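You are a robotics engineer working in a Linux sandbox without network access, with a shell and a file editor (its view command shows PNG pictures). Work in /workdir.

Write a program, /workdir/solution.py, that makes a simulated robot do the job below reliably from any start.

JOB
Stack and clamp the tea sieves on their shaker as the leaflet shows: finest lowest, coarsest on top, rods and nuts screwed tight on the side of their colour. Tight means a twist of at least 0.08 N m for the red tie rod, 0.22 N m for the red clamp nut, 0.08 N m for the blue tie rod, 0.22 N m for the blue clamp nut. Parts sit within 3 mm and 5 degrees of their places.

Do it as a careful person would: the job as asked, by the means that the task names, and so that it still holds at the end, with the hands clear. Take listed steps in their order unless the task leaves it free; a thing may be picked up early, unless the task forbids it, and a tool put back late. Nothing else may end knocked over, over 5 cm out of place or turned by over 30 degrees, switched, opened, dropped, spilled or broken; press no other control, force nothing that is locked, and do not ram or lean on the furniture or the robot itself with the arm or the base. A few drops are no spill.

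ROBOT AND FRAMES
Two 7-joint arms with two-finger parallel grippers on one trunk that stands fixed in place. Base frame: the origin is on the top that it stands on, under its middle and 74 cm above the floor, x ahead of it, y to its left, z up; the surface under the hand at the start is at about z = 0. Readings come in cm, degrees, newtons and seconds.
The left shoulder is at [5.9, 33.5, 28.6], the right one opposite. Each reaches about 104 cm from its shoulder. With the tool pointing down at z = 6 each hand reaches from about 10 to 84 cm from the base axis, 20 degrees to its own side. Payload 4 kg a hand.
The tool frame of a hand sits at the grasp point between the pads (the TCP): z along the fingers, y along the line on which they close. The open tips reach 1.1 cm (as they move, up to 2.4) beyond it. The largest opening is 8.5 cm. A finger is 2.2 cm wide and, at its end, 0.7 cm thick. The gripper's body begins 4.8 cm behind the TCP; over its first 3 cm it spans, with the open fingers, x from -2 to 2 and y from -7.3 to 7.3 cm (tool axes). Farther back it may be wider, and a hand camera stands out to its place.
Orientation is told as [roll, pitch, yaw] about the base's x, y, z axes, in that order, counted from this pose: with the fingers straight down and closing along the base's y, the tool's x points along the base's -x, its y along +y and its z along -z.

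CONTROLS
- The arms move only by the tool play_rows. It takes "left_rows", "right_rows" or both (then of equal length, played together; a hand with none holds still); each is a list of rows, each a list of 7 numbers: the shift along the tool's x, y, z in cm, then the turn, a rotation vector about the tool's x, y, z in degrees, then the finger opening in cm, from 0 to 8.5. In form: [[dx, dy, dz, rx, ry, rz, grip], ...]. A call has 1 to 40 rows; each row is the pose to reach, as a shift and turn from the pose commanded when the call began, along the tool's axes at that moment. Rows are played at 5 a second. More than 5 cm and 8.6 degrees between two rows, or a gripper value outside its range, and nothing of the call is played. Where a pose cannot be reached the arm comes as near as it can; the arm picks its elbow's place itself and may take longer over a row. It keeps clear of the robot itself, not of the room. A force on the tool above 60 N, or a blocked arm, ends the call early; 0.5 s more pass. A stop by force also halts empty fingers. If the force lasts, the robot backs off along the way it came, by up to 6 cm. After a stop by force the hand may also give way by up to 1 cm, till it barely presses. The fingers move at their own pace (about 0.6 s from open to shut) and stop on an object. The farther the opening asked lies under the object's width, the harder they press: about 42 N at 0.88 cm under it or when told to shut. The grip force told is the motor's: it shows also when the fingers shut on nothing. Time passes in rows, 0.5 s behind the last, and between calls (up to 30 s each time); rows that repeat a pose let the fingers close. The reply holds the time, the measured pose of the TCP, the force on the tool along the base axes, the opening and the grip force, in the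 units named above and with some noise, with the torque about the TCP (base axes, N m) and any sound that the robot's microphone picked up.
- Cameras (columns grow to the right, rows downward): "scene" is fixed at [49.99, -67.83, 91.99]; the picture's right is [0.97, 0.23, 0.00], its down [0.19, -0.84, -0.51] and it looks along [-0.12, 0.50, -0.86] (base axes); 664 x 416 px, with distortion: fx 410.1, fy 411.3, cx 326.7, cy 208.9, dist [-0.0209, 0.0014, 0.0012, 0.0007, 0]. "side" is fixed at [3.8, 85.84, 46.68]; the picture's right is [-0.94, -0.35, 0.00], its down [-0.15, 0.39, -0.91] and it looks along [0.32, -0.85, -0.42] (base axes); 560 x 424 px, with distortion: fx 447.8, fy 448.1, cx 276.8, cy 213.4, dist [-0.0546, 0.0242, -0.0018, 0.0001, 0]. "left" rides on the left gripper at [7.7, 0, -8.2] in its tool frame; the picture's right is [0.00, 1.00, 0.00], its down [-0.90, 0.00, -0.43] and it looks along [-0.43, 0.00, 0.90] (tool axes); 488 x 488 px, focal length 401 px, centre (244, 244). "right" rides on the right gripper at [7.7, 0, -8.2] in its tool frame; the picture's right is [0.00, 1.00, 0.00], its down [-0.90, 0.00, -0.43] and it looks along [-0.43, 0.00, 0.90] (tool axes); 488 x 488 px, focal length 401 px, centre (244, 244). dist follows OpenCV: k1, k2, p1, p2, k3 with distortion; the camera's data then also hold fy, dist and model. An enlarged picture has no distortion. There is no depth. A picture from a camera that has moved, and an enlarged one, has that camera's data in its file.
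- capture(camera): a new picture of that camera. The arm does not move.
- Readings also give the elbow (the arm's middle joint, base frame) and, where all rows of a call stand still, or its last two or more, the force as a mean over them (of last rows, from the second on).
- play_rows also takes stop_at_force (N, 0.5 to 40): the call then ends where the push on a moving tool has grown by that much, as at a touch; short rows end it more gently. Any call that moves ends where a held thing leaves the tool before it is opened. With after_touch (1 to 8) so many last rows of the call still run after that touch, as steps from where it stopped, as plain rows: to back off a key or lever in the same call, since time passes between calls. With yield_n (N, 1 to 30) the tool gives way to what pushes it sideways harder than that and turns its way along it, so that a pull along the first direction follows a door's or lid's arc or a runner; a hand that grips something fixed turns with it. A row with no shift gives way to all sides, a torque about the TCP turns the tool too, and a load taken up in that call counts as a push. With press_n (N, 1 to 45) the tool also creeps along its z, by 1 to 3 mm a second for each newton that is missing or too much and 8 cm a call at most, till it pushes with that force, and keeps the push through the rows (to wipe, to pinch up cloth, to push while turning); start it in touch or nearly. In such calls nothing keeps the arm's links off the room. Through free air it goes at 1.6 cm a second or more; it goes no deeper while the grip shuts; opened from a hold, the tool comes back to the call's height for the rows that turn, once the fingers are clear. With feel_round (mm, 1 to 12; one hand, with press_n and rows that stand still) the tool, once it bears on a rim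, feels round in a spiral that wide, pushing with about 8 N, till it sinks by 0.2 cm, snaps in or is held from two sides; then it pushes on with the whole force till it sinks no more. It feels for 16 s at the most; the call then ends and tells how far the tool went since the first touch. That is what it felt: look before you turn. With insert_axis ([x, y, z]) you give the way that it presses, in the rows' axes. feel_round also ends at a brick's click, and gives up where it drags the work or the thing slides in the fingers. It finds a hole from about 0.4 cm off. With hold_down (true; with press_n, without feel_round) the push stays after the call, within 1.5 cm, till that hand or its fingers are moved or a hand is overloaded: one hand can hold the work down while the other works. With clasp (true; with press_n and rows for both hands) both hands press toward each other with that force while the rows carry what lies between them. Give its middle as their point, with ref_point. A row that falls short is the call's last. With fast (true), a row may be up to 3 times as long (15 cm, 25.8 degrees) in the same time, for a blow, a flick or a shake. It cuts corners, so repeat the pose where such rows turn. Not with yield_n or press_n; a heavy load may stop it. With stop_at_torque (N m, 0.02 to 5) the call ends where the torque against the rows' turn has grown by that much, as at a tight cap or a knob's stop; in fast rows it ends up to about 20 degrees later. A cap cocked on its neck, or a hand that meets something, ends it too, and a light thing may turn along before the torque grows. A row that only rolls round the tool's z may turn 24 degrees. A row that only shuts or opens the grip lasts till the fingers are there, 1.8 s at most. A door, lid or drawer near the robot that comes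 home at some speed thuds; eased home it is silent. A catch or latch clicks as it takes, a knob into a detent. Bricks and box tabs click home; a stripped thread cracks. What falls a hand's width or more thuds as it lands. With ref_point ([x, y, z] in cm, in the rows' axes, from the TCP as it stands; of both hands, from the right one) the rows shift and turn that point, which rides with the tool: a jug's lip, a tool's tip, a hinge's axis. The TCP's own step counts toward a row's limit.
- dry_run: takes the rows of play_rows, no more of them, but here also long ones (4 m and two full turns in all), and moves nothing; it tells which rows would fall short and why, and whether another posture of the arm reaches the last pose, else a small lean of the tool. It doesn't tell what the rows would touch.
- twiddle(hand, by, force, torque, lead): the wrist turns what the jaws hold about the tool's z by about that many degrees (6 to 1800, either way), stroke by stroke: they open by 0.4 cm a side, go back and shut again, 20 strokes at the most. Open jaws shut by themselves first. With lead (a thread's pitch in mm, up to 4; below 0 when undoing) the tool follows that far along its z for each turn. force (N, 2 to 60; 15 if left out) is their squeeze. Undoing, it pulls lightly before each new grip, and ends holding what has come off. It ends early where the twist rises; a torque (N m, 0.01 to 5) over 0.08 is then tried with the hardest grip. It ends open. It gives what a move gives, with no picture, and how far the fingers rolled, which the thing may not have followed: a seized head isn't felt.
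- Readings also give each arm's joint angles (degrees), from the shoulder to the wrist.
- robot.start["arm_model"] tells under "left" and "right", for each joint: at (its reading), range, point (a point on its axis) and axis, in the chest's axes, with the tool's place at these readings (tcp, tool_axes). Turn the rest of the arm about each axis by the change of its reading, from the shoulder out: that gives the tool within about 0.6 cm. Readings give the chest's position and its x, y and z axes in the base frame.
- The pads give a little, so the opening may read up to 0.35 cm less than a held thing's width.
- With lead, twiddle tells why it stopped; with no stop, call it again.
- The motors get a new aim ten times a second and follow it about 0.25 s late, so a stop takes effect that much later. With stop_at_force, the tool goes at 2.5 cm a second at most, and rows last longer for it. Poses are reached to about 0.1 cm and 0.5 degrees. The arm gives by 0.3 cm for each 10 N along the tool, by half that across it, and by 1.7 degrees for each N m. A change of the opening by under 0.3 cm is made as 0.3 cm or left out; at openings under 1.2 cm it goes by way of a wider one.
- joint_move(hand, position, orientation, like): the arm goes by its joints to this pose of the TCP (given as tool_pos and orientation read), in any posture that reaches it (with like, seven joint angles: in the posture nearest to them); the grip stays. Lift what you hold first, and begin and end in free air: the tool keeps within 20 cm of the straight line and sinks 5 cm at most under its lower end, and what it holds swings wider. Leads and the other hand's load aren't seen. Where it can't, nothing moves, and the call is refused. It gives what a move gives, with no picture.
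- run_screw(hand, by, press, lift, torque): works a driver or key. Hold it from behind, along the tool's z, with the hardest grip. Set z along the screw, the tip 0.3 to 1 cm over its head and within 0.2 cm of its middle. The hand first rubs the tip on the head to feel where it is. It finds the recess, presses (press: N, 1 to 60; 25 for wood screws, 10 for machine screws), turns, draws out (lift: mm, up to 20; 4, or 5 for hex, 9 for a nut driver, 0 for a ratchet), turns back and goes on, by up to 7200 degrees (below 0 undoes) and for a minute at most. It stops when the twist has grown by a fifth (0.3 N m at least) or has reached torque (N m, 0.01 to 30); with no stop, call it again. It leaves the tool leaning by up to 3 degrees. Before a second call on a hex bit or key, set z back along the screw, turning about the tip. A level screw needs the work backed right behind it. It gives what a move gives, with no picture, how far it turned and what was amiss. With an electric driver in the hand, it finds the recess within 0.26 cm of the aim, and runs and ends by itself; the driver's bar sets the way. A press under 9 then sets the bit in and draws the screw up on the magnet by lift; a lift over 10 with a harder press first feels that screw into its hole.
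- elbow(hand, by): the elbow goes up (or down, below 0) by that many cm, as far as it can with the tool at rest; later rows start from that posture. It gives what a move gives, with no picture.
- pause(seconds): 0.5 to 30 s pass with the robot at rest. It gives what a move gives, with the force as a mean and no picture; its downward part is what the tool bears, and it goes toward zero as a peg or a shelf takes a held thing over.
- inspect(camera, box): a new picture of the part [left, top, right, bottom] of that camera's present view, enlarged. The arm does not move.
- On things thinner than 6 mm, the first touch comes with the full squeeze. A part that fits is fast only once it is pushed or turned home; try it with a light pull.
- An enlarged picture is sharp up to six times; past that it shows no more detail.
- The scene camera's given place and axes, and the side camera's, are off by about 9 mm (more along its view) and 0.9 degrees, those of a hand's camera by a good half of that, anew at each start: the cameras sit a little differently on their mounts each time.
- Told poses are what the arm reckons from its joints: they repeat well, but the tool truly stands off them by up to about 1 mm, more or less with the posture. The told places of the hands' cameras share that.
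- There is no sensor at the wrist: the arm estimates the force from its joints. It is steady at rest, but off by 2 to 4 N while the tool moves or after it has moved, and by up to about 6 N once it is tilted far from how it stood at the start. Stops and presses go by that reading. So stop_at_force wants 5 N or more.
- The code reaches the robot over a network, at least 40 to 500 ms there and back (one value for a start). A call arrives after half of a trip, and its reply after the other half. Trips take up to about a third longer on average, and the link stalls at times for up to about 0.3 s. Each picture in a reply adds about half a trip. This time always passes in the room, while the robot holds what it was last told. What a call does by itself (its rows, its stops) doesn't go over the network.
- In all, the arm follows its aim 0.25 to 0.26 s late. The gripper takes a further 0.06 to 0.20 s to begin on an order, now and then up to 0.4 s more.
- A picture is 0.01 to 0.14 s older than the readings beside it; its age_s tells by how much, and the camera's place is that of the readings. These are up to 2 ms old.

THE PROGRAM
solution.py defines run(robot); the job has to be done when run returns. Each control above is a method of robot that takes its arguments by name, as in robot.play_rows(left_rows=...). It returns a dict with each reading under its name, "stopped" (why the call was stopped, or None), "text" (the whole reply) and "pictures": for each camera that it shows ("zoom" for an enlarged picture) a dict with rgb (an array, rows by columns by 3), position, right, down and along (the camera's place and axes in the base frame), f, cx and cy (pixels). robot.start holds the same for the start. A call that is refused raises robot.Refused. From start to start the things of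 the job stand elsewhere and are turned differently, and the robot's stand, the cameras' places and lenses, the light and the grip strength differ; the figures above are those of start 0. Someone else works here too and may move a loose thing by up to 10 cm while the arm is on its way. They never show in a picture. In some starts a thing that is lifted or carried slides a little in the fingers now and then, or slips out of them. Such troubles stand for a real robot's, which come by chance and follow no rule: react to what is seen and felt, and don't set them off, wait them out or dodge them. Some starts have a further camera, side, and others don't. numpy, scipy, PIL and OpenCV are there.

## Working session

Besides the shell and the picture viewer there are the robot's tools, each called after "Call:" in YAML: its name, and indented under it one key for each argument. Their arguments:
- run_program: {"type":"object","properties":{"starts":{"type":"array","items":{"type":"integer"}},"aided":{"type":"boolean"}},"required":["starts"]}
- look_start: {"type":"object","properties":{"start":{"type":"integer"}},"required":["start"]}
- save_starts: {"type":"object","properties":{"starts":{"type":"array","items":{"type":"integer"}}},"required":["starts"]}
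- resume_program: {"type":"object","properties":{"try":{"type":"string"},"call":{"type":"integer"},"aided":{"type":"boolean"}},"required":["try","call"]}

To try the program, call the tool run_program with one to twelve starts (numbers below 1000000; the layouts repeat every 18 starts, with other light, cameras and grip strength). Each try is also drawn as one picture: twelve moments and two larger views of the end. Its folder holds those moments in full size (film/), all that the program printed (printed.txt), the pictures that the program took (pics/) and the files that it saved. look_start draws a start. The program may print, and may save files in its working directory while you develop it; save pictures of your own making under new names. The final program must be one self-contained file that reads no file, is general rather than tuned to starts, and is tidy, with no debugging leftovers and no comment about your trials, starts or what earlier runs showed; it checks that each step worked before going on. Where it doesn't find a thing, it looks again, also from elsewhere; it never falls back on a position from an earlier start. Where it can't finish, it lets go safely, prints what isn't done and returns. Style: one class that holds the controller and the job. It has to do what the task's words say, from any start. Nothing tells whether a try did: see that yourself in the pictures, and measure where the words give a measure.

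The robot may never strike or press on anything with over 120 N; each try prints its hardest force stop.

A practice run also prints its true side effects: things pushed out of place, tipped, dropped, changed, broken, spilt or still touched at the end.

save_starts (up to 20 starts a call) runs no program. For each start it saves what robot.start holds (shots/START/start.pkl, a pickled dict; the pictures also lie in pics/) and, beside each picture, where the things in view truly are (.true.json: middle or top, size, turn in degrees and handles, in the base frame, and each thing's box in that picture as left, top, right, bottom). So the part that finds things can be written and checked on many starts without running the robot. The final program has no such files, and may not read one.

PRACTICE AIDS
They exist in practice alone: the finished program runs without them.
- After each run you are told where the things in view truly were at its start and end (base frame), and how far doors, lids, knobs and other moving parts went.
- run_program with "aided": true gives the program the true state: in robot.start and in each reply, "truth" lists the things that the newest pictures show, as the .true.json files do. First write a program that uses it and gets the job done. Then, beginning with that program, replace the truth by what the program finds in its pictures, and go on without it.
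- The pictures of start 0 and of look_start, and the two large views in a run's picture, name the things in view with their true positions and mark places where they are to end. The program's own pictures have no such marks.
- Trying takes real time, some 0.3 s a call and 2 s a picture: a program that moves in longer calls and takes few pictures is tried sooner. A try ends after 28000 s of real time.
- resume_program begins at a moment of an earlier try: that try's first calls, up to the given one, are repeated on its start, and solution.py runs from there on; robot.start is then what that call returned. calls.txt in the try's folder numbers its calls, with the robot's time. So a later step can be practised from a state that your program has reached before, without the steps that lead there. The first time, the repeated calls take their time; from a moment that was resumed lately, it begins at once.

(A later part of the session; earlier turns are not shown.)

```bash
cd /workdir && cat src/00_head.py src/10_init.py src/20_geom.py src/30_move.py
```

```text
"""Stack the tea sieves on their shaker and clamp them, in the order of the leaflet.

Lengths are in cm and angles in degrees. A part's pose is the middle of its underside (pos)
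and its axes (rot). The heading of a hand is the direction in which its camera stands out.
"""
from collections import namedtuple
from itertools import permutations
from types import SimpleNamespace as Bag

import cv2
import numpy as np
from scipy import ndimage
from scipy.optimize import least_squares, linear_sum_assignment
from scipy.spatial.transform import Rotation

UP = np.array([0.0, 0.0, 1.0])
LEVEL = np.eye(3)
HANDS = ("left", "right")
OUTWARD = {"left": 1, "right": -1}

# An upright obstacle: a rectangle of these half sides, widened by a radius, up to a height.
Block = namedtuple("Block", "x y angle long wide radius top")
TABLE = Block(30, 0, 0, 150, 150, 0, 0)
TRUNK = [Block(-3, 0, 0, 3, 0, 3.5, 99), Block(0, 0, 0, 0, 0, 5.3, 11), Block(2, 0, 0, 5, 2, 1, 14)]

# The arm: upper arm, forearm, and wrist to TCP.
UPPER_ARM, FOREARM, HAND_LENGTH = 42.1, 31.4, 30.9
WIDE_OPEN = 8.5
# Where an idle hand waits (radius, outward azimuth, height), and its joints there.
PARKING, PARKED_JOINTS = (31.4, 25, 40), [-25, 0, 0, 90, 0, 90, 0]
# The vantage points of a survey: radius, outward azimuth, outward roll and lean. Like the parking
# place they keep close beside the arms' bases, since a wall may stand next to the table.
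LOOKOUTS = ((24, -65, 0, -20), (34, -22, 0, -20), (34, 25, 0, -20), (33, 25, -62, 0))
# How far a grasp may be pitched about the line on which the fingers close.
PITCHES = (0, -4, -8, -13, -19, -26, -34, 10, 20, 30)
# The hand without its fingers as balls (x, y, z, radius) in the tool frame.
HAND_BALLS = np.array(
    [(0, 0, z, 4.6) for z in (-12, -15, -18, -22, -27)] + [(0, 0, -8.3, 3.5), (-4.2, 0, -10, 2.0)]
    + [(8.2, 0, z, 1.7) for z in (-8.8, -10.5)]
    + [(x, y, -14.3, 1.3) for x in (5.2, 6.6) for y in (-3.6, -1.2, 1.2, 3.6)])
# The hand camera's nominal place and its right, down and viewing directions, in the tool frame.
EYE = np.array([7.7, 0.0, -8.17])
EYE_AXES = np.array([[0.0, 1.0, 0.0], [-0.9024, 0.0, -0.4309], [-0.4309, 0.0, 0.9024]]).T

# The shaker: its plate, a stud's distance from the middle, a colour mark, a fitted rod's tip.
PLATE_Z, STUD_REACH, MARK_RADIUS, TIP_Z = 5.0, 7.0, 1.68, 23.3
SHAKER_SIZE = (10.2, 7.4)
# The headings, counted from the line of the rods, at which a hand passes between them.
BETWEEN_RODS = (57, 123, 237, 303)
# Whatever else stands on the table is taken to be this tall.
CLUTTER_HEIGHT = 30.0
# The peg board: its pegs, and the height of the collars on which the washers wait.
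PEGS = np.array([(along, across, 0) for along in (-9, -3, 3, 9) for across in (-3.5, 3.5)])
COLLAR = 0.8

# Half sections (radius, height) of round things.
SECTIONS = {
    "sieve": [(0, .72), (3.48, .72), (3.48, 2.38), (3.59, 2.5), (3.79, 2.5), (3.79, .6), (3.4, .6),
              (3.4, 0), (0, 0)],
    "lid": [(0, 2.7), (.7, 2.7), (.89, 2.45), (.89, 1.0), (3.69, 1.0), (3.79, .85), (3.79, .6),
            (3.4, .6), (3.4, 0), (0, 0)],
    "buffer": [(.46, .1), (.46, 1.1), (.56, 1.2), (1.09, 1.2), (1.09, 0), (.56, 0)],
    "washer": [(.45, .06), (.45, .34), (.5, .4), (1.29, .4), (1.29, 0), (.5, 0)],
    "nut": [(.43, 0), (.43, 1.6), (.72, 1.6), (1.55, 1.6), (1.65, 1.47), (1.65, .5), (.72, .5),
            (.72, 0)],
    "rod": [(0, 18.3), (.31, 18.3), (.39, 18.15), (.39, 13.95), (.79, 13.95), (.79, 9.9), (.6, 9.9),
            (.6, 3.3), (1.18, 2.9), (1.18, 1.0), (.8, 1.0), (.8, 0), (0, 0)],
    "tip": [(0, 0), (.31, 0), (.39, -.15), (0, -.4)],
    "mark": [(0, 0), (MARK_RADIUS, 0), (0, -.1)],
}
# Flat things: half length, half width, thickness, and holes (place, radius).
SLABS = {
    "bar": (8.7, 1.8, 1.2, ((-STUD_REACH, .5), (0.0, 1.06), (STUD_REACH, .5))),
    "board": (12.0, 6.5, 1.0, ()),
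}

# Each kind of part: its size, the ring (radius, height) that gives it away, its width between the
# fingers, the openings to take and to hold it, and the heights of the grip and the TCP on it.
Kind = namedtuple("Kind", "radius height ring width opening squeeze waist tcp")
KINDS = {
    "rod": Kind(1.2, 18.3, (1.18, 2.0), 1.6, 4.0, 0.6, 13.0, 14.3),
    "sieve": Kind(3.8, 2.5, (3.72, 2.5), 7.55, 8.5, 6.8, 1.7, 2.35),
    "lid": Kind(3.8, 2.7, (3.72, 1.0), 1.8, 4.0, 1.0, 2.0, 3.7),
    "bar": Kind(1.8, 1.2, (1.06, 1.2), 3.6, 5.4, 2.7, 0.7, 2.5),
    "buffer": Kind(1.1, 1.2, (1.09, 1.0), 2.15, 3.6, 1.6, 0.75, 2.68),
    "washer": Kind(1.3, 0.4, (1.29, 0.4), 2.55, 4.0, 2.0, 0.2, 2.1),
    "nut": Kind(1.7, 1.6, (1.62, 1.3), 3.35, 4.8, 2.7, 1.0, 2.58),
}
# A lid that has tipped over is taken by its rim.
RIM_GRIP = KINDS["lid"]._replace(width=7.55, opening=8.5, squeeze=6.8, waist=0.75, tcp=1.4)
# Beyond this tilt a part counts as tipped over.
TIPPED = 40
# The stepped parts as cylinders (radius, height).
TIERS = {"rod": ((1.2, 3.3), (0.8, 14.0), (0.4, 18.3)), "lid": ((3.8, 1.0), (0.9, 2.7))}
# Hue of each colour, and how far it may stray.
HUES = {"red": (5, 9), "orange": (25, 10), "yellow": (54, 13), "green": (118, 28),
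        "blue": (230, 16), "purple": (295, 22), "brass": (45, 25)}

# The leaflet's steps: name, kind, colour, side (1 red, -1 blue), the height of the underside where
# the part meets its guide, and where it comes to rest before any screwing.
LEAFLET = (
    [("red tie rod", "rod", "red", 1, 6.7, 5.8), ("blue tie rod", "rod", "blue", -1, 6.7, 5.8),
     ("receiver pan", "sieve", "steel", 0, 5.6, 5.0)]
    + [(f"{colour} sieve", "sieve", colour, 0, 7.5 + 1.9 * tier, 6.9 + 1.9 * tier)
       for tier, colour in enumerate(("purple", "blue", "green", "yellow", "orange", "red"))]
    + [("lid", "lid", "steel", 0, 18.9, 18.3), ("clamp bar", "bar", "steel", 0, TIP_Z, 19.3)]
    + [(f"{kind} of the {rod} rod", kind, colour or rod, side, TIP_Z, rest)
       for kind, colour, rest in (("buffer", "black", 20.5), ("washer", "brass", 21.7),
                                  ("nut", None, 22.8))
       for rod, side in (("red", 1), ("blue", -1))])
# The threads: pitch in mm; for each kind the twist needed and the twist applied, in N m, and the
# turn until it bears.
PITCH = 1.25
THREADS = {"rod": Bag(needed=0.08, twist=0.15, turn=2100), "nut": Bag(needed=0.22, twist=0.33, turn=2000)}

# Pictures redrawn on a level plane have this many pixels to a cm.
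PLAN_SCALE = 8
# The map of the table: its first corner, its size in cells, and a cell's side.
MAP_CORNER, MAP_SHAPE, CELL = np.array([-20.0, -105.0]), (220, 420), 0.5


class SieveStacker:
    """The controller of both arms, their sight and the job."""

    def __init__(self, robot):
        self.robot = robot
        self.state = robot.start
        chest = np.array(robot.start["chest position"], float)
        self.shoulder = {hand: chest + np.r_[robot.start["arm_model"][hand]["point"][0][:2], 0]
                         for hand in HANDS}
        self.grip = {hand: WIDE_OPEN for hand in HANDS}
        self.parked = {hand: False for hand in HANDS}
        self.bias = {hand: np.zeros(3) for hand in HANDS}
        self.mount = {hand: np.zeros(6) for hand in HANDS}
        self.sections = {}
        self.plate = {}
        self.shaker = self.board = None
        self.pegs = []
        self.bare = np.zeros(MAP_SHAPE, bool)
        self.rooms = np.full(MAP_SHAPE, 99.0)
        self.things = []
        self.surveys = 0
        self.parts = [Bag(name=name, kind=kind, colour=colour, side=side, entry=entry, rest=rest,
                          seen=None, placed=False, turned=0.0, tight=kind not in THREADS,
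                          size=KINDS[kind], hand=None, held=None, failed_grasps=[],
                          astray=False, last_place=None)
                      for name, kind, colour, side, entry, rest in LEAFLET]
        self.load = None
    # ------------------------------------------------------------------ geometry

    @staticmethod
    def wrap(angle):
        return (angle + 180.0) % 360.0 - 180.0

    @staticmethod
    def toward(angle):
        """The level unit vector (or vectors) of a direction."""
        angle = np.radians(angle)
        return np.stack([np.cos(angle), np.sin(angle), np.zeros_like(angle)], axis=-1)

    @staticmethod
    def bearing(vector):
        return np.degrees(np.arctan2(vector[1], vector[0]))

    @staticmethod
    def turn(rotation_vector):
        return Rotation.from_rotvec(rotation_vector, degrees=True).as_matrix()

    @staticmethod
    def turn_vector(rot):
        return Rotation.from_matrix(rot).as_rotvec(degrees=True)

    @staticmethod
    def lean_of(axis):
        """The rotation vector that takes the vertical onto this axis."""
        normal = np.array([-axis[1], axis[0], 0.0])
        sine = np.linalg.norm(normal)
        if sine < 1e-9:
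            return np.array([0.0 if axis[2] > 0 else 180.0, 0.0, 0.0])
        return normal / sine * np.degrees(np.arctan2(sine, axis[2]))

    @staticmethod
    def tilt(rot):
        return np.degrees(np.arccos(np.clip(rot[2, 2], -1, 1)))

    def frame(self, heading, lean=(0.0, 0.0, 0.0)):
        """The tool's axes with the fingers down, at a heading, leaned by a rotation vector."""
        upright = np.array([self.toward(heading), self.toward(heading - 90.0), -UP]).T
        return self.turn(lean) @ upright

    def heading_and_lean(self, rot):
        lean = self.lean_of(-rot[:, 2])
        return self.bearing(self.turn(-lean) @ rot[:, 0]), lean


    @staticmethod
    def apart(a, b):
        """The level distance between places."""
        return np.linalg.norm(np.asarray(a)[..., :2] - np.asarray(b)[..., :2], axis=-1)

    @staticmethod
    def ramp(value, zero, one):
        return np.clip((value - zero) / (one - zero), 0.0, 1.0)

    @staticmethod
    def beside(points, blocks):
        """The level distance of each point from each block, below zero inside it."""
        x, y, angle, long, wide, radius, _ = np.array(blocks, float).T
        dx, dy = points[..., :1] - x, points[..., 1:2] - y
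        cos, sin = np.cos(np.radians(angle)), np.sin(np.radians(angle))
        along, across = abs(dx * cos + dy * sin) - long, abs(dy * cos - dx * sin) - wide
        return (np.hypot(np.maximum(along, 0), np.maximum(across, 0))
                + np.minimum(np.maximum(along, across), 0) - radius)

    def clearance(self, points, blocks):
        """The distance of each point from each block, below zero inside it."""
        side, above = self.beside(points, blocks), points[..., 2:] - [block.top for block in blocks]
        return (np.hypot(np.maximum(side, 0), np.maximum(above, 0))
                + np.minimum(np.maximum(side, above), 0))

    # ------------------------------------------------------------------ moving

    def call(self, control, **arguments):
        """Runs a control and keeps its readings. Any setback is raised as a RuntimeError."""
        try:
            reply = getattr(self.robot, control)(**arguments)
        except self.robot.Refused as refusal:
            raise RuntimeError(f"{control} was refused: {refusal}") from refusal
        if "left_tool_pos" in reply:
            self.state = reply
            if self.load and not self.holds(self.load.hand, self.load.size):
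                part, self.load = self.load, None
                part.astray, part.last_place = True, self.pose(part.hand)[0]
                raise RuntimeError(f"the {part.name} has left the fingers")
        return reply

    def pose(self, hand):
        rot = Rotation.from_euler("xyz", self.state[hand + "_orientation"], degrees=True).as_matrix()
        return self.state[hand + "_tool_pos"] + self.bias[hand], rot @ self.frame(180.0)

    def gap(self, hand):
        return self.state[hand + "_finger_gap"]

    def roll(self, hand):
        return -OUTWARD[hand] * self.state[hand + "_joint angles"][6]

    def twist(self, hand):
        """How far the arm is wound up; that happens whenever it swings with a joint stretched."""
        joints = self.state[hand + "_joint angles"]
        return max(abs(joints[2]), abs(joints[4]) - abs(self.wrist_angles(hand, *self.pose(hand))[0]))

    def holds(self, hand, size):
        return (size.squeeze + 0.15 < self.gap(hand) < size.width + 0.45
                and self.state[hand + "_grip_force"] > 4)

    def play(self, hand, poses, **options):
        """Plays a list of poses as rows; tells why it was stopped, if it was."""
        self.parked[hand] = False
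        for first in range(0, len(poses), 40):
            here, axes = self.pose(hand)
            rows = [np.r_[(pos - here) @ axes, self.turn_vector(axes.T @ rot), self.grip[hand]].tolist()
                    for pos, rot in poses[first:first + 40]]
            stopped = self.call("play_rows", **{hand + "_rows": rows}, **options)["stopped"]
            if stopped:
                return stopped
        return None

    def follow(self, hand, corners, step=3.0, **options):
        """Moves a hand in straight lines through these poses, by so many cm a row."""
        poses = [self.pose(hand)]
        for pos, rot in corners:
            here, axes = poses[-1]
            swing = self.turn_vector(rot @ axes.T)
            count = 1 + int(max(np.linalg.norm(pos - here) / step, np.linalg.norm(swing) / 8))
            poses += [(here + share * (pos - here), self.turn(share * swing) @ axes)
                      for share in np.arange(1, count + 1) / count]
        return self.play(hand, poses[1:], **options)

    def is_at(self, hand, pos, rot):
        here, axes = self.pose(hand)
        return np.linalg.norm(pos - here) < 1.0 and np.linalg.norm(self.turn_vector(rot @ axes.T)) < 3

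    def go(self, hand, corners, step=3.0, **options):
        """Follows poses through free air and checks that the hand got to the last."""
        stopped = self.follow(hand, corners, step, **options)
        if not self.is_at(hand, *corners[-1]):
            raise RuntimeError(f"the {hand} hand did not get to its place ({stopped or 'out of reach'})")

    def shift(self, hand, offset, step=3.0, **options):
        here, axes = self.pose(hand)
        return self.follow(hand, [(here + offset, axes)], step, **options)

    def set_grip(self, hand, opening):
        self.grip[hand] = opening
        self.play(hand, [self.pose(hand)] * 2)

    def azimuth(self, hand, pos):
        return self.bearing(pos - self.shoulder[hand])

    def polar(self, hand, pos, rot):
        """A pose as radius, azimuth, height, wrist roll and lean, seen from the arm's base."""
        azimuth = self.azimuth(hand, pos)
        heading, lean = self.heading_and_lean(rot)
        return np.r_[self.apart(pos, self.shoulder[hand]), azimuth, pos[2],
                     self.wrap(heading - azimuth), lean @ self.turn(azimuth * UP)]

    def from_polar(self, hand, radius, azimuth, height, roll, *lean):
        pos = np.r_[self.shoulder[hand][:2], height] + radius * self.toward(azimuth)
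        return pos, self.frame(azimuth + roll, self.turn(azimuth * UP) @ lean)

    def route(self, hand, pos, rot):
        """The poses that take a hand round its base to a place, over whatever is in the way."""
        start, end = self.polar(hand, *self.pose(hand)), self.polar(hand, pos, rot)
        for values, roll in ((start, self.roll(hand)), (end, self.wrist_angles(hand, pos, rot)[2])):
            values[3] = roll + self.wrap(values[3] - roll)
        change = end - start
        count = 2 + int(max(np.hypot(change[0], np.radians(change[1]) * max(start[0], end[0])) / 2.4,
                            (abs(change[1] + change[3]) + np.linalg.norm(change[4:])) / 7))
        shares = np.linspace(0, 1, count)
        path = start + shares[:, None] * change
        chord = 1 - 4 * shares * (1 - shares) * (1 - np.cos(np.radians(change[1] / 2)))
        path[:, 0] = np.maximum(path[:, 0] * chord, np.minimum(path[:, 0], 30))
        balls = self.hand_balls(self.grip[hand])
        if self.load:
            balls = np.r_[balls, self.load_balls()]
        points = np.array([place + balls[:, :3] @ axes.T
                           for place, axes in (self.from_polar(hand, *values) for values in path)])
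        blocks = [block for block in self.obstacles() if block.top < 50]
        near = self.beside(points, blocks) < balls[:, 3:] + 2.0
        tops = np.maximum((near * [block.top for block in blocks]).max(-1),
                          np.where(self.room(points) < balls[:, 3] - 1, CLUTTER_HEIGHT, 3.0))
        needed = path[:, 2] + (tops + 1.7 + balls[:, 3] - points[..., 2]).max(1)
        heights = np.maximum(ndimage.maximum_filter1d(needed, 3),
                             min(start[2], end[2]) if self.load else path[:, 2])
        path[:, 2] = np.minimum(np.maximum.accumulate(heights),
                                np.maximum.accumulate(heights[::-1])[::-1])
        for values in path:
            while values[2] > max(start[2], end[2]) and self.stretch(hand, *self.from_polar(hand, *values)) > 72:
                values[2] -= 0.5
        return [self.from_polar(hand, *values) for values in path] + [(pos, rot)]

    def travel(self, hand, pos, rot):
        """Takes a hand to a pose, once the other arm is out of the way and this one is not wound up."""
        self.park(HANDS[hand == HANDS[0]])
        limit = 90 if self.load else 55
        if self.twist(hand) < limit:
            stopped = self.follow(hand, self.route(hand, pos, rot))
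            if stopped:
                raise RuntimeError(f"the {hand} hand met something ({stopped})")
            if self.is_at(hand, pos, rot) and self.twist(hand) < limit:
                return
        self.park(hand)
        self.go(hand, self.route(hand, pos, rot))

    def park(self, hand):
        """Takes a hand to its parking place, where the upper arm stands upright, and unwinds the arm."""
        if self.parked[hand]:
            return
        radius, azimuth, height = PARKING
        pos, rot = self.from_polar(hand, radius, azimuth * OUTWARD[hand], height, 0, 0, 0, 0)
        self.follow(hand, self.route(hand, pos, rot))
        if not self.is_at(hand, pos, rot):
            self.shift(hand, (height - self.pose(hand)[0][2]) * UP)
        if self.twist(hand) > 15 or not self.is_at(hand, pos, rot):
            yaw = self.wrap(azimuth * OUTWARD[hand] + 180)
            self.call("joint_move", hand=hand, position=pos.tolist(), orientation=[0, 0, yaw],
                      like=PARKED_JOINTS)
        self.parked[hand] = True
```

```bash
cd /workdir && cat src/40_plan.py src/80_job.py
```

```text
    # ------------------------------------------------------------------ choosing poses

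    def hand_balls(self, gap):
        """The hand with its fingers at an opening, as balls in the tool frame."""
        half, tip = gap / 2, self.finger_reach(gap)
        finger = ([(x, half + 0.37, tip - 0.37, 0.4) for x in (-0.75, 0, 0.75)]
                  + [(x, half + out, tip - back, out) for x in (-0.45, 0.45)
                     for out, back in ((0.6, 1.3), (0.75, 2.4), (0.8, 3.5))]
                  + [(0, half + 1.2, tip - 5.6, 2.0), (0, max(half + 1.1, 4.4), tip - 7.4, 2.0),
                     (0, 5.2, -8.2, 2.0)])
        return np.r_[HAND_BALLS, finger, np.multiply(finger, (1, -1, 1, 1))]

    def load_balls(self):
        """The part in the hand as balls in the tool frame."""
        part, size = self.load, self.load.size
        if part.kind == "rod":
            spine = np.outer(np.arange(1.0, 12.0, 2.0), UP)
        elif part.kind == "bar":
            spine = np.array([(x, y, 1) for x in range(-8, 9, 2) for y in (-0.8, 0.8)])
        else:
            spine = (size.radius - 1) * self.toward(np.arange(0.0, 360.0, 45.0)) + UP
        return np.c_[part.held.pos + spine @ part.held.rot.T, np.full(len(spine), 1.1)]

    def stretch(self, hand, pos, rot):
        """The distance from the shoulder to the wrist."""
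        return np.linalg.norm(pos - HAND_LENGTH * rot[..., 2] - self.shoulder[hand], axis=-1)

    def wrist_angles(self, hand, pos, rot):
        """The swivel, bend and roll of the wrist at these poses, with the elbow straight up."""
        wrist = pos - HAND_LENGTH * rot[..., 2] - self.shoulder[hand]
        span, out = (np.linalg.norm(wrist[..., :n], axis=-1, keepdims=True) for n in (3, 2))
        fold = (FOREARM ** 2 + span ** 2 - UPPER_ARM ** 2) / (2 * FOREARM * span)
        slope = np.arctan2(wrist[..., 2:], out) - np.arccos(np.clip(fold, -1, 1))
        forearm = np.cos(slope) * wrist * (1, 1, 0) / out + np.sin(slope) * UP
        side = np.cross(wrist / out, UP)
        along, across, under = (np.einsum("...i,...ij->j...", vector, rot)
                                for vector in (forearm, side, np.cross(forearm, side)))
        return np.degrees([np.arctan2(across[2], under[2]), np.arccos(np.clip(along[2], -1, 1)),
                           np.arctan2(along[1], along[0])])

    def reaches(self, hand, pos, rot):
        """Which poses the arm takes up without nearing the end of a joint's range, the last apart."""
        span = self.stretch(hand, pos, rot)
        out = self.apart(pos - HAND_LENGTH * rot[..., 2], self.shoulder[hand])
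        swivel, bend, _ = self.wrist_angles(hand, pos, rot)
        return (span > 25.6) & (span < 70.5) & (out > 14) & (bend < 110) & (abs(swivel) < 115)

    def judge(self, hand, stations, rots, gap, blocks):
        """The cost of each way along which a hand may come down, and its least clearance.

        stations holds the places along each way; a way that is out of reach costs infinity.
        """
        balls = self.hand_balls(gap)
        points = stations[:, :, None] + (balls[:, :3] @ rots.transpose(0, 2, 1))[:, None]
        blocks = [block for block, far in zip(blocks, self.beside(stations[0, 0], blocks)) if far < 40]
        gaps = (self.clearance(points, blocks + [TABLE]) - balls[:, 3:]).min((1, 2))
        cost = (10 * np.maximum(0.3 - gaps, 0) + 0.5 * np.maximum(2 - gaps, 0)).sum(1)
        cost += 0.5 * np.maximum(4 - (self.room(points) - balls[:, 3]).min((1, 2)), 0)
        out = stations[:, 0] - HAND_LENGTH * rots[:, :, 2] - self.shoulder[hand]
        roll = abs(self.wrist_angles(hand, stations[:, 0], rots)[2])
        sideways = abs((rots[:, :, 2] * self.toward(self.bearing(out.T) + 90)).sum(1))
        radius = np.linalg.norm(out[:, :2], axis=1)
        cost += 0.003 * roll + 0.02 * abs(radius - 40) + 0.12 * np.maximum(radius - 55, 0) + 100 * sideways / radius
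        possible = self.reaches(hand, stations, rots[:, None]).all(1) & (roll < 140)
        return np.where(possible, cost, np.inf), gaps.min(1)

    def grasp_pose(self, part, heading, pitch):
        """The tool's pose on a part, pitched about the closing line, with the tips off the ground."""
        size, seen = part.size, part.seen
        rot = self.frame(heading, self.lean_of(seen.rot[:, 2])) @ self.turn((0, pitch, 0))
        pos = seen.pos + size.waist * seen.rot[:, 2] - (size.tcp - size.waist) * rot[:, 2]
        lowest = (pos[2] + self.finger_reach(size.width) * rot[2, 2] - 1.1 * abs(rot[2, 0])
                  - (size.opening / 2 + 0.7) * abs(rot[2, 1]))
        ground = seen.pos[2] + size.ring[1] if size is KINDS["lid"] else seen.ground
        return pos + max(0.0, ground + 0.18 - lowest) * UP, rot

    @staticmethod
    def stations(part, pos, rot):
        """The places on the way up from a grasp: on the part, just off it, clear of it, far off."""
        clear = 8.5 if part.kind == "rod" else 4.5
        return np.array([pos + min(rise, 1.5) * UP - max(rise - 1.5, 0) * rot[:, 2]
                         for rise in (0, 1.5, clear, 13)])

    def grasp_ways(self, part):
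        """The headings and pitches worth trying; round a tipped part the fingers close on the level."""
        tilt = self.tilt(part.seen.rot)
        headings = np.arange(0.0, 360.0, 9.0)
        if part.kind == "bar" or TIPPED < tilt < 170:
            headings = self.bearing(part.seen.rot[:, 0 if part.kind == "bar" else 2]) + np.r_[0.0, 180.0]
        pitches = range(-180, 180, 5) if tilt > TIPPED else PITCHES
        return [(heading, pitch) for heading in headings for pitch in pitches if abs(abs(pitch) - tilt) < 75]

    def plan_grasp(self, part):
        """The best hand, heading and pitch with which to take a part."""
        tipped = self.tilt(part.seen.rot) > TIPPED
        part.size = RIM_GRIP if part.kind == "lid" and tipped else KINDS[part.kind]
        ways = self.grasp_ways(part)
        poses = [self.grasp_pose(part, *way) for way in ways]
        stations = np.array([self.stations(part, *pose) for pose in poses])
        rots = np.array([rot for _, rot in poses])
        plans = []
        for hand in HANDS:
            costs, gaps = self.judge(hand, stations, rots, part.size.opening, self.obstacles(part))
            detour = 0 if tipped or self.serves(hand, part) else 4
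            for (heading, pitch), cost, gap, rot in zip(ways, costs, gaps, rots):
                cost += max(detour, min(abs(pitch) * (0.25 if part.kind == "sieve" else 0.04), 1.2))
                cost += 0.04 * abs(pitch) + 0.15 * max(abs(pitch - 10) - 45, 0) + 0.02 * self.tilt(-rot)
                cost += sum(3 for tried in part.failed_grasps
                            if tried.hand == hand and np.trace(tried.rot.T @ rot) > 2.8)
                plans.append(Bag(hand=hand, heading=heading, pitch=pitch, rot=rot, cost=cost, gap=gap))
        best = min(plans, key=lambda plan: plan.cost)
        if best.cost == np.inf:
            raise RuntimeError(f"the {part.name} is out of reach")
        return best

    def serves(self, hand, part):
        """Whether a hand that holds a part upright can bring it over its seat."""
        over = np.r_[self.axis(hand, part.side)[:2], KINDS[part.kind].tcp + 2.5]
        return self.reaches(hand, over + (part.entry if part.kind == "rod" else TIP_Z) * UP, self.frame(0.0))

    def carrying_pose(self, target, heading, tilt=0.0):
        """The tool's pose that holds the load at a target's place: upright, or short of that by a tilt."""
        held, rot = self.load.held, self.frame(heading)
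        lean = self.lean_of(rot @ held.rot[:, 2])
        rot = self.turn(lean * (tilt / (np.linalg.norm(lean) + 1e-9) - 1)) @ rot
        if self.load.kind == "bar":
            askew = self.bearing(target.rot[:, 0]) - self.bearing(rot @ held.rot[:, 0])
            rot = self.turn(self.wrap(2 * askew) / 2 * UP) @ rot
        return target.pos - rot @ held.pos, rot

    def resting_pose(self, target, heading, tilt):
        """The carrying pose at which the load, or else the fingers, are just about on the table."""
        part = self.load
        pos, rot = self.carrying_pose(target, heading, tilt)
        balls = self.hand_balls(part.size.width)[len(HAND_BALLS):]
        lowest = min(self.underside(part.kind, Bag(pos=target.pos, rot=rot @ part.held.rot)),
                     (pos[2] + balls[:, :3] @ rot[2] - balls[:, 3]).min())
        return pos - lowest * UP, rot

    def plan_release(self, headings, poses, rise):
        """The best of these headings for bringing the load down from a height to its pose, or None."""
        stations = np.array([pos + np.outer(np.linspace(0, rise, 2 + int(rise)), UP) for pos, _ in poses])
        costs, gaps = self.judge(self.load.hand, stations, np.array([rot for _, rot in poses]),
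                                 self.load.size.opening, self.obstacles())
        costs[gaps < 0.15] = np.inf
        return (headings[costs.argmin()] if costs.min() < np.inf else None), costs.min()

    def plan_set_down(self):
        """The target, heading and tilt for putting the load on the table, as upright as can be.

        A disc let go at up to 65 degrees settles upright. If even that is out of reach, the part
        is laid down as it lay, with room round it for a better grasp.
        """
        part = self.load
        places = self.free_places(part)[:600:4]
        for tilt in (0, 90) if part.kind == "rod" else (0, 20, 35, 45, 55, 60, 65, 180):
            plans = []
            for place in places:
                azimuth = self.azimuth(part.hand, place)
                target = Bag(pos=place, rot=self.turn(azimuth * UP))
                headings = azimuth + np.arange(0.0, 360.0, 180.0 if part.kind == "bar" else 20.0)
                poses = [self.resting_pose(target, heading, tilt) for heading in headings]
                heading, cost = self.plan_release(headings, [(pos + 0.3 * UP, rot) for pos, rot in poses], 6)
                if heading is not None:
                    plans.append((cost + 0.05 * len(plans), target, heading, tilt))
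                if len(plans) > 20:
                    break
            if plans:
                return min(plans, key=lambda plan: plan[0])[1:]
        raise LookupError(f"there is no room to put the {part.name} down")

    def free_places(self, part):
        """Clear places on the table from which a part can go to its seat, the handiest first."""
        places = self.map_cells(0.0)[::4, ::4].reshape(-1, 3)
        extent = SLABS["bar"][0] if part.kind in ("bar", "rod") else part.size.radius
        space = np.minimum(self.beside(places, self.obstacles()).min(-1), self.room(places) - 6) - extent
        handy = np.zeros(len(places), bool)
        for hand in HANDS:
            handy |= self.serves(hand, part) & (abs(self.apart(places, self.shoulder[hand]) - 44) < 16)
        costs = (self.apart(places, self.pose(part.hand)[0]) + 0.5 * self.apart(places, self.shaker)
                 + 8 * np.maximum(7 - space, 0))
        return [places[i] for i in np.argsort(costs) if handy[i] and space[i] > 2]

    # ------------------------------------------------------------------ handling parts

    def approach(self, part):
        """Brings a hand near a part, wherever that lies by now, and plans how to take it."""
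        for _ in range(10):
            if not part.seen:
                self.search(part)
            part.last_place = self.middle(part.kind, part.seen)
            plan = part.plan = self.plan_grasp(part)
            hand, (pos, rot) = plan.hand, self.grasp_pose(part, plan.heading, plan.pitch)
            self.grip[hand] = WIDE_OPEN
            self.travel(hand, self.stations(part, pos, rot)[3], rot)
            if not part.astray:
                self.take_stock([self.look(hand)])
                if not part.seen or self.apart(part.seen.pos, part.last_place) > 3:
                    continue
            if self.locate(hand, part, 0.8):
                part.plan = self.plan_grasp(part)
                return
            part.failed_grasps.append(plan)
            self.forget(part.seen.pos)
            part.seen = None
        raise LookupError(f"the {part.name} cannot be made out")

    def neighbour_in_the_way(self, part):
        """The loose part, if any, that leans on this one or leaves the fingers no room."""
        bulk = self.bulk(part.kind, part.seen)
        others = [(self.beside(other.seen.pos, bulk).min() - KINDS[other.kind].radius, other)
                  for other in self.loose() if other.seen and other is not part]
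        for distance, other in sorted(others, key=lambda pair: pair[0]):
            on_top = distance < -0.15 and other.size.radius < part.size.radius and not part.astray
            if on_top or (part.plan.gap < -0.15 and -0.15 < distance < 2.5):
                return other
        return None

    def pick_up(self, part, make_room=True):
        """Takes a part and lifts it clear; first moves aside what would be in the way."""
        for _ in range(6):
            self.approach(part)
            neighbour = self.neighbour_in_the_way(part) if make_room else None
            if neighbour:
                self.pick_up(neighbour, make_room=False)
                self.set_aside()
                continue
            plan = part.plan
            pos, rot = self.grasp_pose(part, plan.heading, plan.pitch)
            stations = self.stations(part, pos, rot)
            self.grip[plan.hand] = part.size.opening
            self.travel(plan.hand, stations[3], rot)
            self.go(plan.hand, [(stations[2], rot)], 2.0)
            if self.locate(plan.hand, part, 0.5) and self.grasp(part, plan):
                return
            part.failed_grasps.append(plan)
        raise RuntimeError(f"the fingers find no hold on the {part.name}")

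    def grasp(self, part, plan):
        """Comes down round a part that has just been measured, grips and lifts; tells if it holds."""
        hand, size, seen = plan.hand, part.size, part.seen
        ways = [self.grasp_pose(part, *way) for way in self.grasp_ways(part)]
        pos, rot = max(ways, key=lambda pose: np.trace(pose[1].T @ plan.rot))
        if self.tilt(seen.rot) < TIPPED:
            pos, rot = self.grasp_pose(part, self.heading_and_lean(rot)[0] if part.kind == "bar" else plan.heading, plan.pitch)
        if np.trace(rot.T @ plan.rot) < 2.9:
            return False
        _, off, clear, far = self.stations(part, pos, rot)
        self.go(hand, [(clear, rot)])
        stopped = self.follow(hand, [(off, rot), (pos, rot)], 0.4, stop_at_force=8)
        if stopped and self.pose(hand)[0][2] > pos[2] + 0.25:
            self.follow(hand, [(pos, rot)], 0.2, stop_at_force=8)
        if np.linalg.norm(self.pose(hand)[0] - pos) < 0.35:
            self.set_grip(hand, size.squeeze)
            if self.holds(hand, size):
                here, axes = self.pose(hand)
                part.held = Bag(pos=(seen.pos - here) @ axes * (1, 0, 1), rot=axes.T @ seen.rot, share=0.0)
                part.hand, part.seen, part.plan, part.failed_grasps, self.load = hand, None, None, [], part
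                self.forget(seen.pos)
                self.shift(hand, off - pos, 0.4)
                self.shift(hand, 3 * UP, 1.5)
                return True
            self.set_grip(hand, size.opening)
        self.go(hand, [(clear, rot), (far, rot)], 1.5)
        return False

    def release(self):
        """Lets go of the load and draws the hand back until it is clear of it."""
        part, pose = self.load, self.load_pose()
        self.load = None
        self.set_grip(part.hand, part.size.opening)
        self.withdraw(part.hand, part)
        return pose

    def withdraw(self, hand, part):
        pos, rot = self.pose(hand)
        self.go(hand, [(place, rot) for place in self.stations(part, pos, rot)[1:3]], 1.5)

    def lower(self, height, force):
        """Lowers the load until it bears or is a little under a height; gives how far over that it is."""
        self.shift(self.load.hand, (height - 0.45 - self.load_pose().pos[2]) * UP, 0.2, stop_at_force=force)
        return self.load_pose().pos[2] - height

    def set_aside(self):
        """Puts the load on a free place of the table, from where it can be taken more squarely."""
        part = self.load
        self.measure_load()
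        target, heading, tilt = self.plan_set_down()
        pos, rot = self.resting_pose(target, heading, tilt)
        self.travel(part.hand, pos + 4 * UP, rot)
        self.measure_load()
        pos, rot = self.resting_pose(target, heading, tilt)
        self.go(part.hand, [(pos + 1.2 * UP, rot)], 1.0)
        self.shift(part.hand, -1.8 * UP, 0.2, stop_at_force=6)
        pose = self.release()
        part.astray, part.last_place = tilt > 0, target.pos
        if not part.astray:
            self.note(part, Bag(pos=pose.pos * (1, 1, 0), rot=target.rot))

    def line_up(self, target, heading, within):
        """Corrects the hand until the load, as it really sits in the fingers, is at a target pose."""
        hand = self.load.hand
        for _ in range(4):
            pose, (pos, rot) = self.load_pose(), self.carrying_pose(target, heading)
            here, axes = self.pose(hand)
            askew = self.turn_vector(rot @ axes.T) * (1, 1, 3 if self.load.kind == "bar" else 0.5)
            if np.linalg.norm(askew) > 1.0:
                self.go(hand, [(pos, rot)], 1.5)
            elif self.apart(pose.pos, target.pos) > within or abs(pos[2] - here[2]) > 0.3:
                self.go(hand, [(here + target.pos - pose.pos, axes)], 1.5)
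            else:
                return
            self.call("pause", seconds=0.5)

    def seat_heading(self, seat):
        """The heading at which the load can go down on its seat as it is held now, or None."""
        part = self.load
        if part.size is RIM_GRIP or (part.kind != "rod" and self.tilt(-part.held.rot) > 28):
            return None
        turns = {"sieve": BETWEEN_RODS, "lid": BETWEEN_RODS, "bar": (0, 180)}.get(part.kind, range(0, 360, 15))
        headings = self.plate[part.hand][1] + np.array(turns)
        rise = (part.entry if part.kind == "rod" else TIP_Z) + 2.5 - part.rest
        return self.plan_release(headings, [self.carrying_pose(seat, heading) for heading in headings], rise)[0]

    def put_on(self):
        """Brings the load onto its seat and lets go; tells False if it has to be taken anew first."""
        part, hand = self.load, self.load.hand
        seat = self.seat(hand, part)
        heading = self.seat_heading(seat)
        if heading is None:
            return False

        def over(height):
            return Bag(pos=np.r_[seat.pos[:2], height], rot=seat.rot)

        high = over((part.entry if part.kind == "rod" else TIP_Z) + 2.0)
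        if part.entry == TIP_Z and part.side:
            seat.pos[:2] = high.pos[:2] = self.measure_tip(hand, part.side, *self.carrying_pose(high, heading))[:2]
        self.travel(hand, *self.carrying_pose(high, heading))
        for attempt in range(4):
            for height, within in ((part.entry + 1.5, 0.2), (part.entry + 0.6, 0.05)):
                if not self.measure_load() or self.seat_heading(seat) is None:
                    return False
                self.line_up(over(self.load_pose().pos[2]), heading, 0.2)
                self.line_up(over(height), heading, within)
            left = self.lower(part.rest, 6)
            if left > 0.2:
                left = self.lower(part.rest, 8)
            if left > 0.2 and attempt:
                axis = (-UP @ self.pose(hand)[1]).tolist()
                self.play(hand, [self.pose(hand)] * 10, press_n=10, feel_round=3, insert_axis=axis)
                left = self.lower(part.rest, 6)
            if abs(left) > 0.2 and self.measure_load():
                left = self.load_pose().pos[2] - part.rest
            if left < 0.25:
                self.release()
                return True
            self.shift(hand, (part.entry + 1.5 - self.load_pose().pos[2]) * UP, 0.5)
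        return False

    def seated(self, hand, part):
        """Whether a picture, from where the hand is or from higher up, shows a part on its seat."""
        seat = self.seat(hand, part)
        for rise in (0, 4, 4):
            if rise:
                self.shift(hand, rise * UP)
            found = self.measure(self.look_at(hand, part.kind, seat, 1.2), part.kind, seat, [seat.pos[2]], 0.6)
            if (found.share > 0.4 and self.apart(found.pos, seat.pos) < 0.3
                    and abs(found.pos[2] - seat.pos[2]) < 0.35 and self.tilt(found.rot) < 5):
                return True
        return False

    def screw(self, part, turn):
        """Turns a rod or nut on by up to so many degrees, and notes whether it is tight then."""
        hand = min(HANDS, key=lambda hand: abs(self.apart(part.seen.pos, self.shoulder[hand]) - 36))
        size, thread = part.size, THREADS[part.kind]
        pos, rot = self.seat(hand, part).pos + size.tcp * UP, self.frame(self.azimuth(hand, part.seen.pos))
        self.grip[hand] = size.opening
        self.travel(hand, self.stations(part, pos, rot)[2], rot)
        self.go(hand, [(pos, rot)], 0.5, stop_at_force=12)
        end, part.tight = part.turned + turn, False
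        for _ in range(8):
            reply = self.call("twiddle", hand=hand, by=float(np.clip(end - part.turned, 90, 1800)),
                              force=15, torque=thread.twist, lead=PITCH)
            part.turned += reply["fingers rolled"]
            self.go(hand, self.unwinding(hand, self.seat(hand, part).pos + size.tcp * UP))
            if reply["stopped"] or part.turned > thread.turn + 450:
                part.tight = self.twist_borne(hand, part) > 1.25 * thread.needed
            if part.tight or part.turned > end - 10:
                break
        self.withdraw(hand, part)
        part.tight = part.tight and self.seated(hand, part)

    def twist_borne(self, hand, part):
        """Turns a part on with the hardest grip, and measures the twist against the idle wrist's."""
        def roll_on(angle, **options):
            pos, rot = self.pose(hand)
            self.play(hand, [(pos, rot @ self.turn(step * UP)) for step in range(1, angle + 1)], **options)
            return self.state[hand + "_wrist_torque"][2]

        idle = roll_on(6)
        self.set_grip(hand, 0.0)
        loaded = roll_on(30, stop_at_torque=THREADS[part.kind].twist)
        self.set_grip(hand, part.size.opening)
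        return abs(loaded - idle)

    def unwinding(self, hand, pos):
        """Poses that set a hand upright at a place and roll its wrist back to the middle."""
        heading, _ = self.heading_and_lean(self.pose(hand)[1])
        return [(pos, self.frame(heading - share * self.roll(hand))) for share in (0, 0.5, 1)]

    # ------------------------------------------------------------------ the job

    def prepare(self):
        """Looks the table over and calibrates both hand cameras on the shaker, if that is found."""
        for hand in HANDS:
            radius, azimuth, _, *rest = self.polar(hand, *self.pose(hand))
            self.go(hand, [self.from_polar(hand, min(radius, 38), azimuth, 40, *rest)])
        views = [self.look(hand) for hand in self.lookouts()]
        middle, angle = self.find_shaker(views)
        if middle is None:
            return False
        for hand in sorted(HANDS, key=self.parked.get):
            self.calibrate(hand, middle, angle)
            middle, angle = self.plate[hand]
        self.shaker = Block(*middle[:2], angle, *SHAKER_SIZE, 0, PLATE_Z)
        self.learn_table([self.mounted(view, self.mount[view.hand]) for view in views])
        return True

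    def install(self, part):
        """One go at fetching a part and putting it on its seat; tells whether it sits there."""
        if self.load:
            self.set_aside()
        self.pick_up(part)
        if not self.put_on():
            return False
        part.astray, part.last_place = True, self.seat(part.hand, part).pos
        if self.seated(part.hand, part):
            part.placed, part.seen = True, self.seat(part.hand, part)
        return part.placed

    def run_down(self, part):
        """Screws a rod in tight, or a nut down until it nearly bears; tells whether that is done."""
        thread = THREADS[part.kind]
        if part.kind == "rod":
            self.screw(part, max(thread.turn - part.turned, 0) + 600)
            return part.tight
        self.screw(part, thread.turn - 100 - part.turned)
        return part.tight or part.turned > thread.turn - 200

    def clamp(self):
        """Tightens the nuts by turns, a little at a time, until neither gives any more."""
        nuts = [part for part in self.parts if part.kind == "nut"]
        for _ in range(6):
            before = [nut.turned for nut in nuts]
            for nut in nuts:
                self.screw(nut, 140)
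            if all(nut.tight and nut.turned < turned + 40 for nut, turned in zip(nuts, before)):
                break
        return all(nut.tight for nut in nuts)

    @staticmethod
    def persist(aim, tries, step, *arguments):
        """Repeats a step until it has worked, starting it over after any setback."""
        for _ in range(tries):
            try:
                if step(*arguments):
                    return
            except RuntimeError as setback:
                print("Setback:", setback)
        raise LookupError(f"could not {aim}")

    def assemble(self):
        self.persist("find the shaker", 4, self.prepare)
        for part in self.parts:
            self.persist(f"put on the {part.name}", 12, self.install, part)
            if part.kind in THREADS:
                self.persist(f"screw down the {part.name}", 4, self.run_down, part)
        self.persist("tighten the nuts", 3, self.clamp)

    def finish(self):
        """Puts down whatever is still held and takes both hands clear of the work."""
        if self.load:
            self.set_aside()
        for hand in sorted(HANDS, key=self.parked.get):
            self.park(hand)
        return True

    def run(self):
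        for stage in (self.assemble, lambda: self.persist("clear the hands", 3, self.finish)):
            try:
                stage()
            except LookupError as trouble:
                print("Stopped:", trouble)
        undone = [part.name + (" (not tight)" if part.placed else "")
                  for part in self.parts if not (part.placed and part.tight)]
        print("Not done: " + ", ".join(undone) if undone else "The sieves are stacked and clamped.")


def run(robot):
    SieveStacker(robot).run()
```

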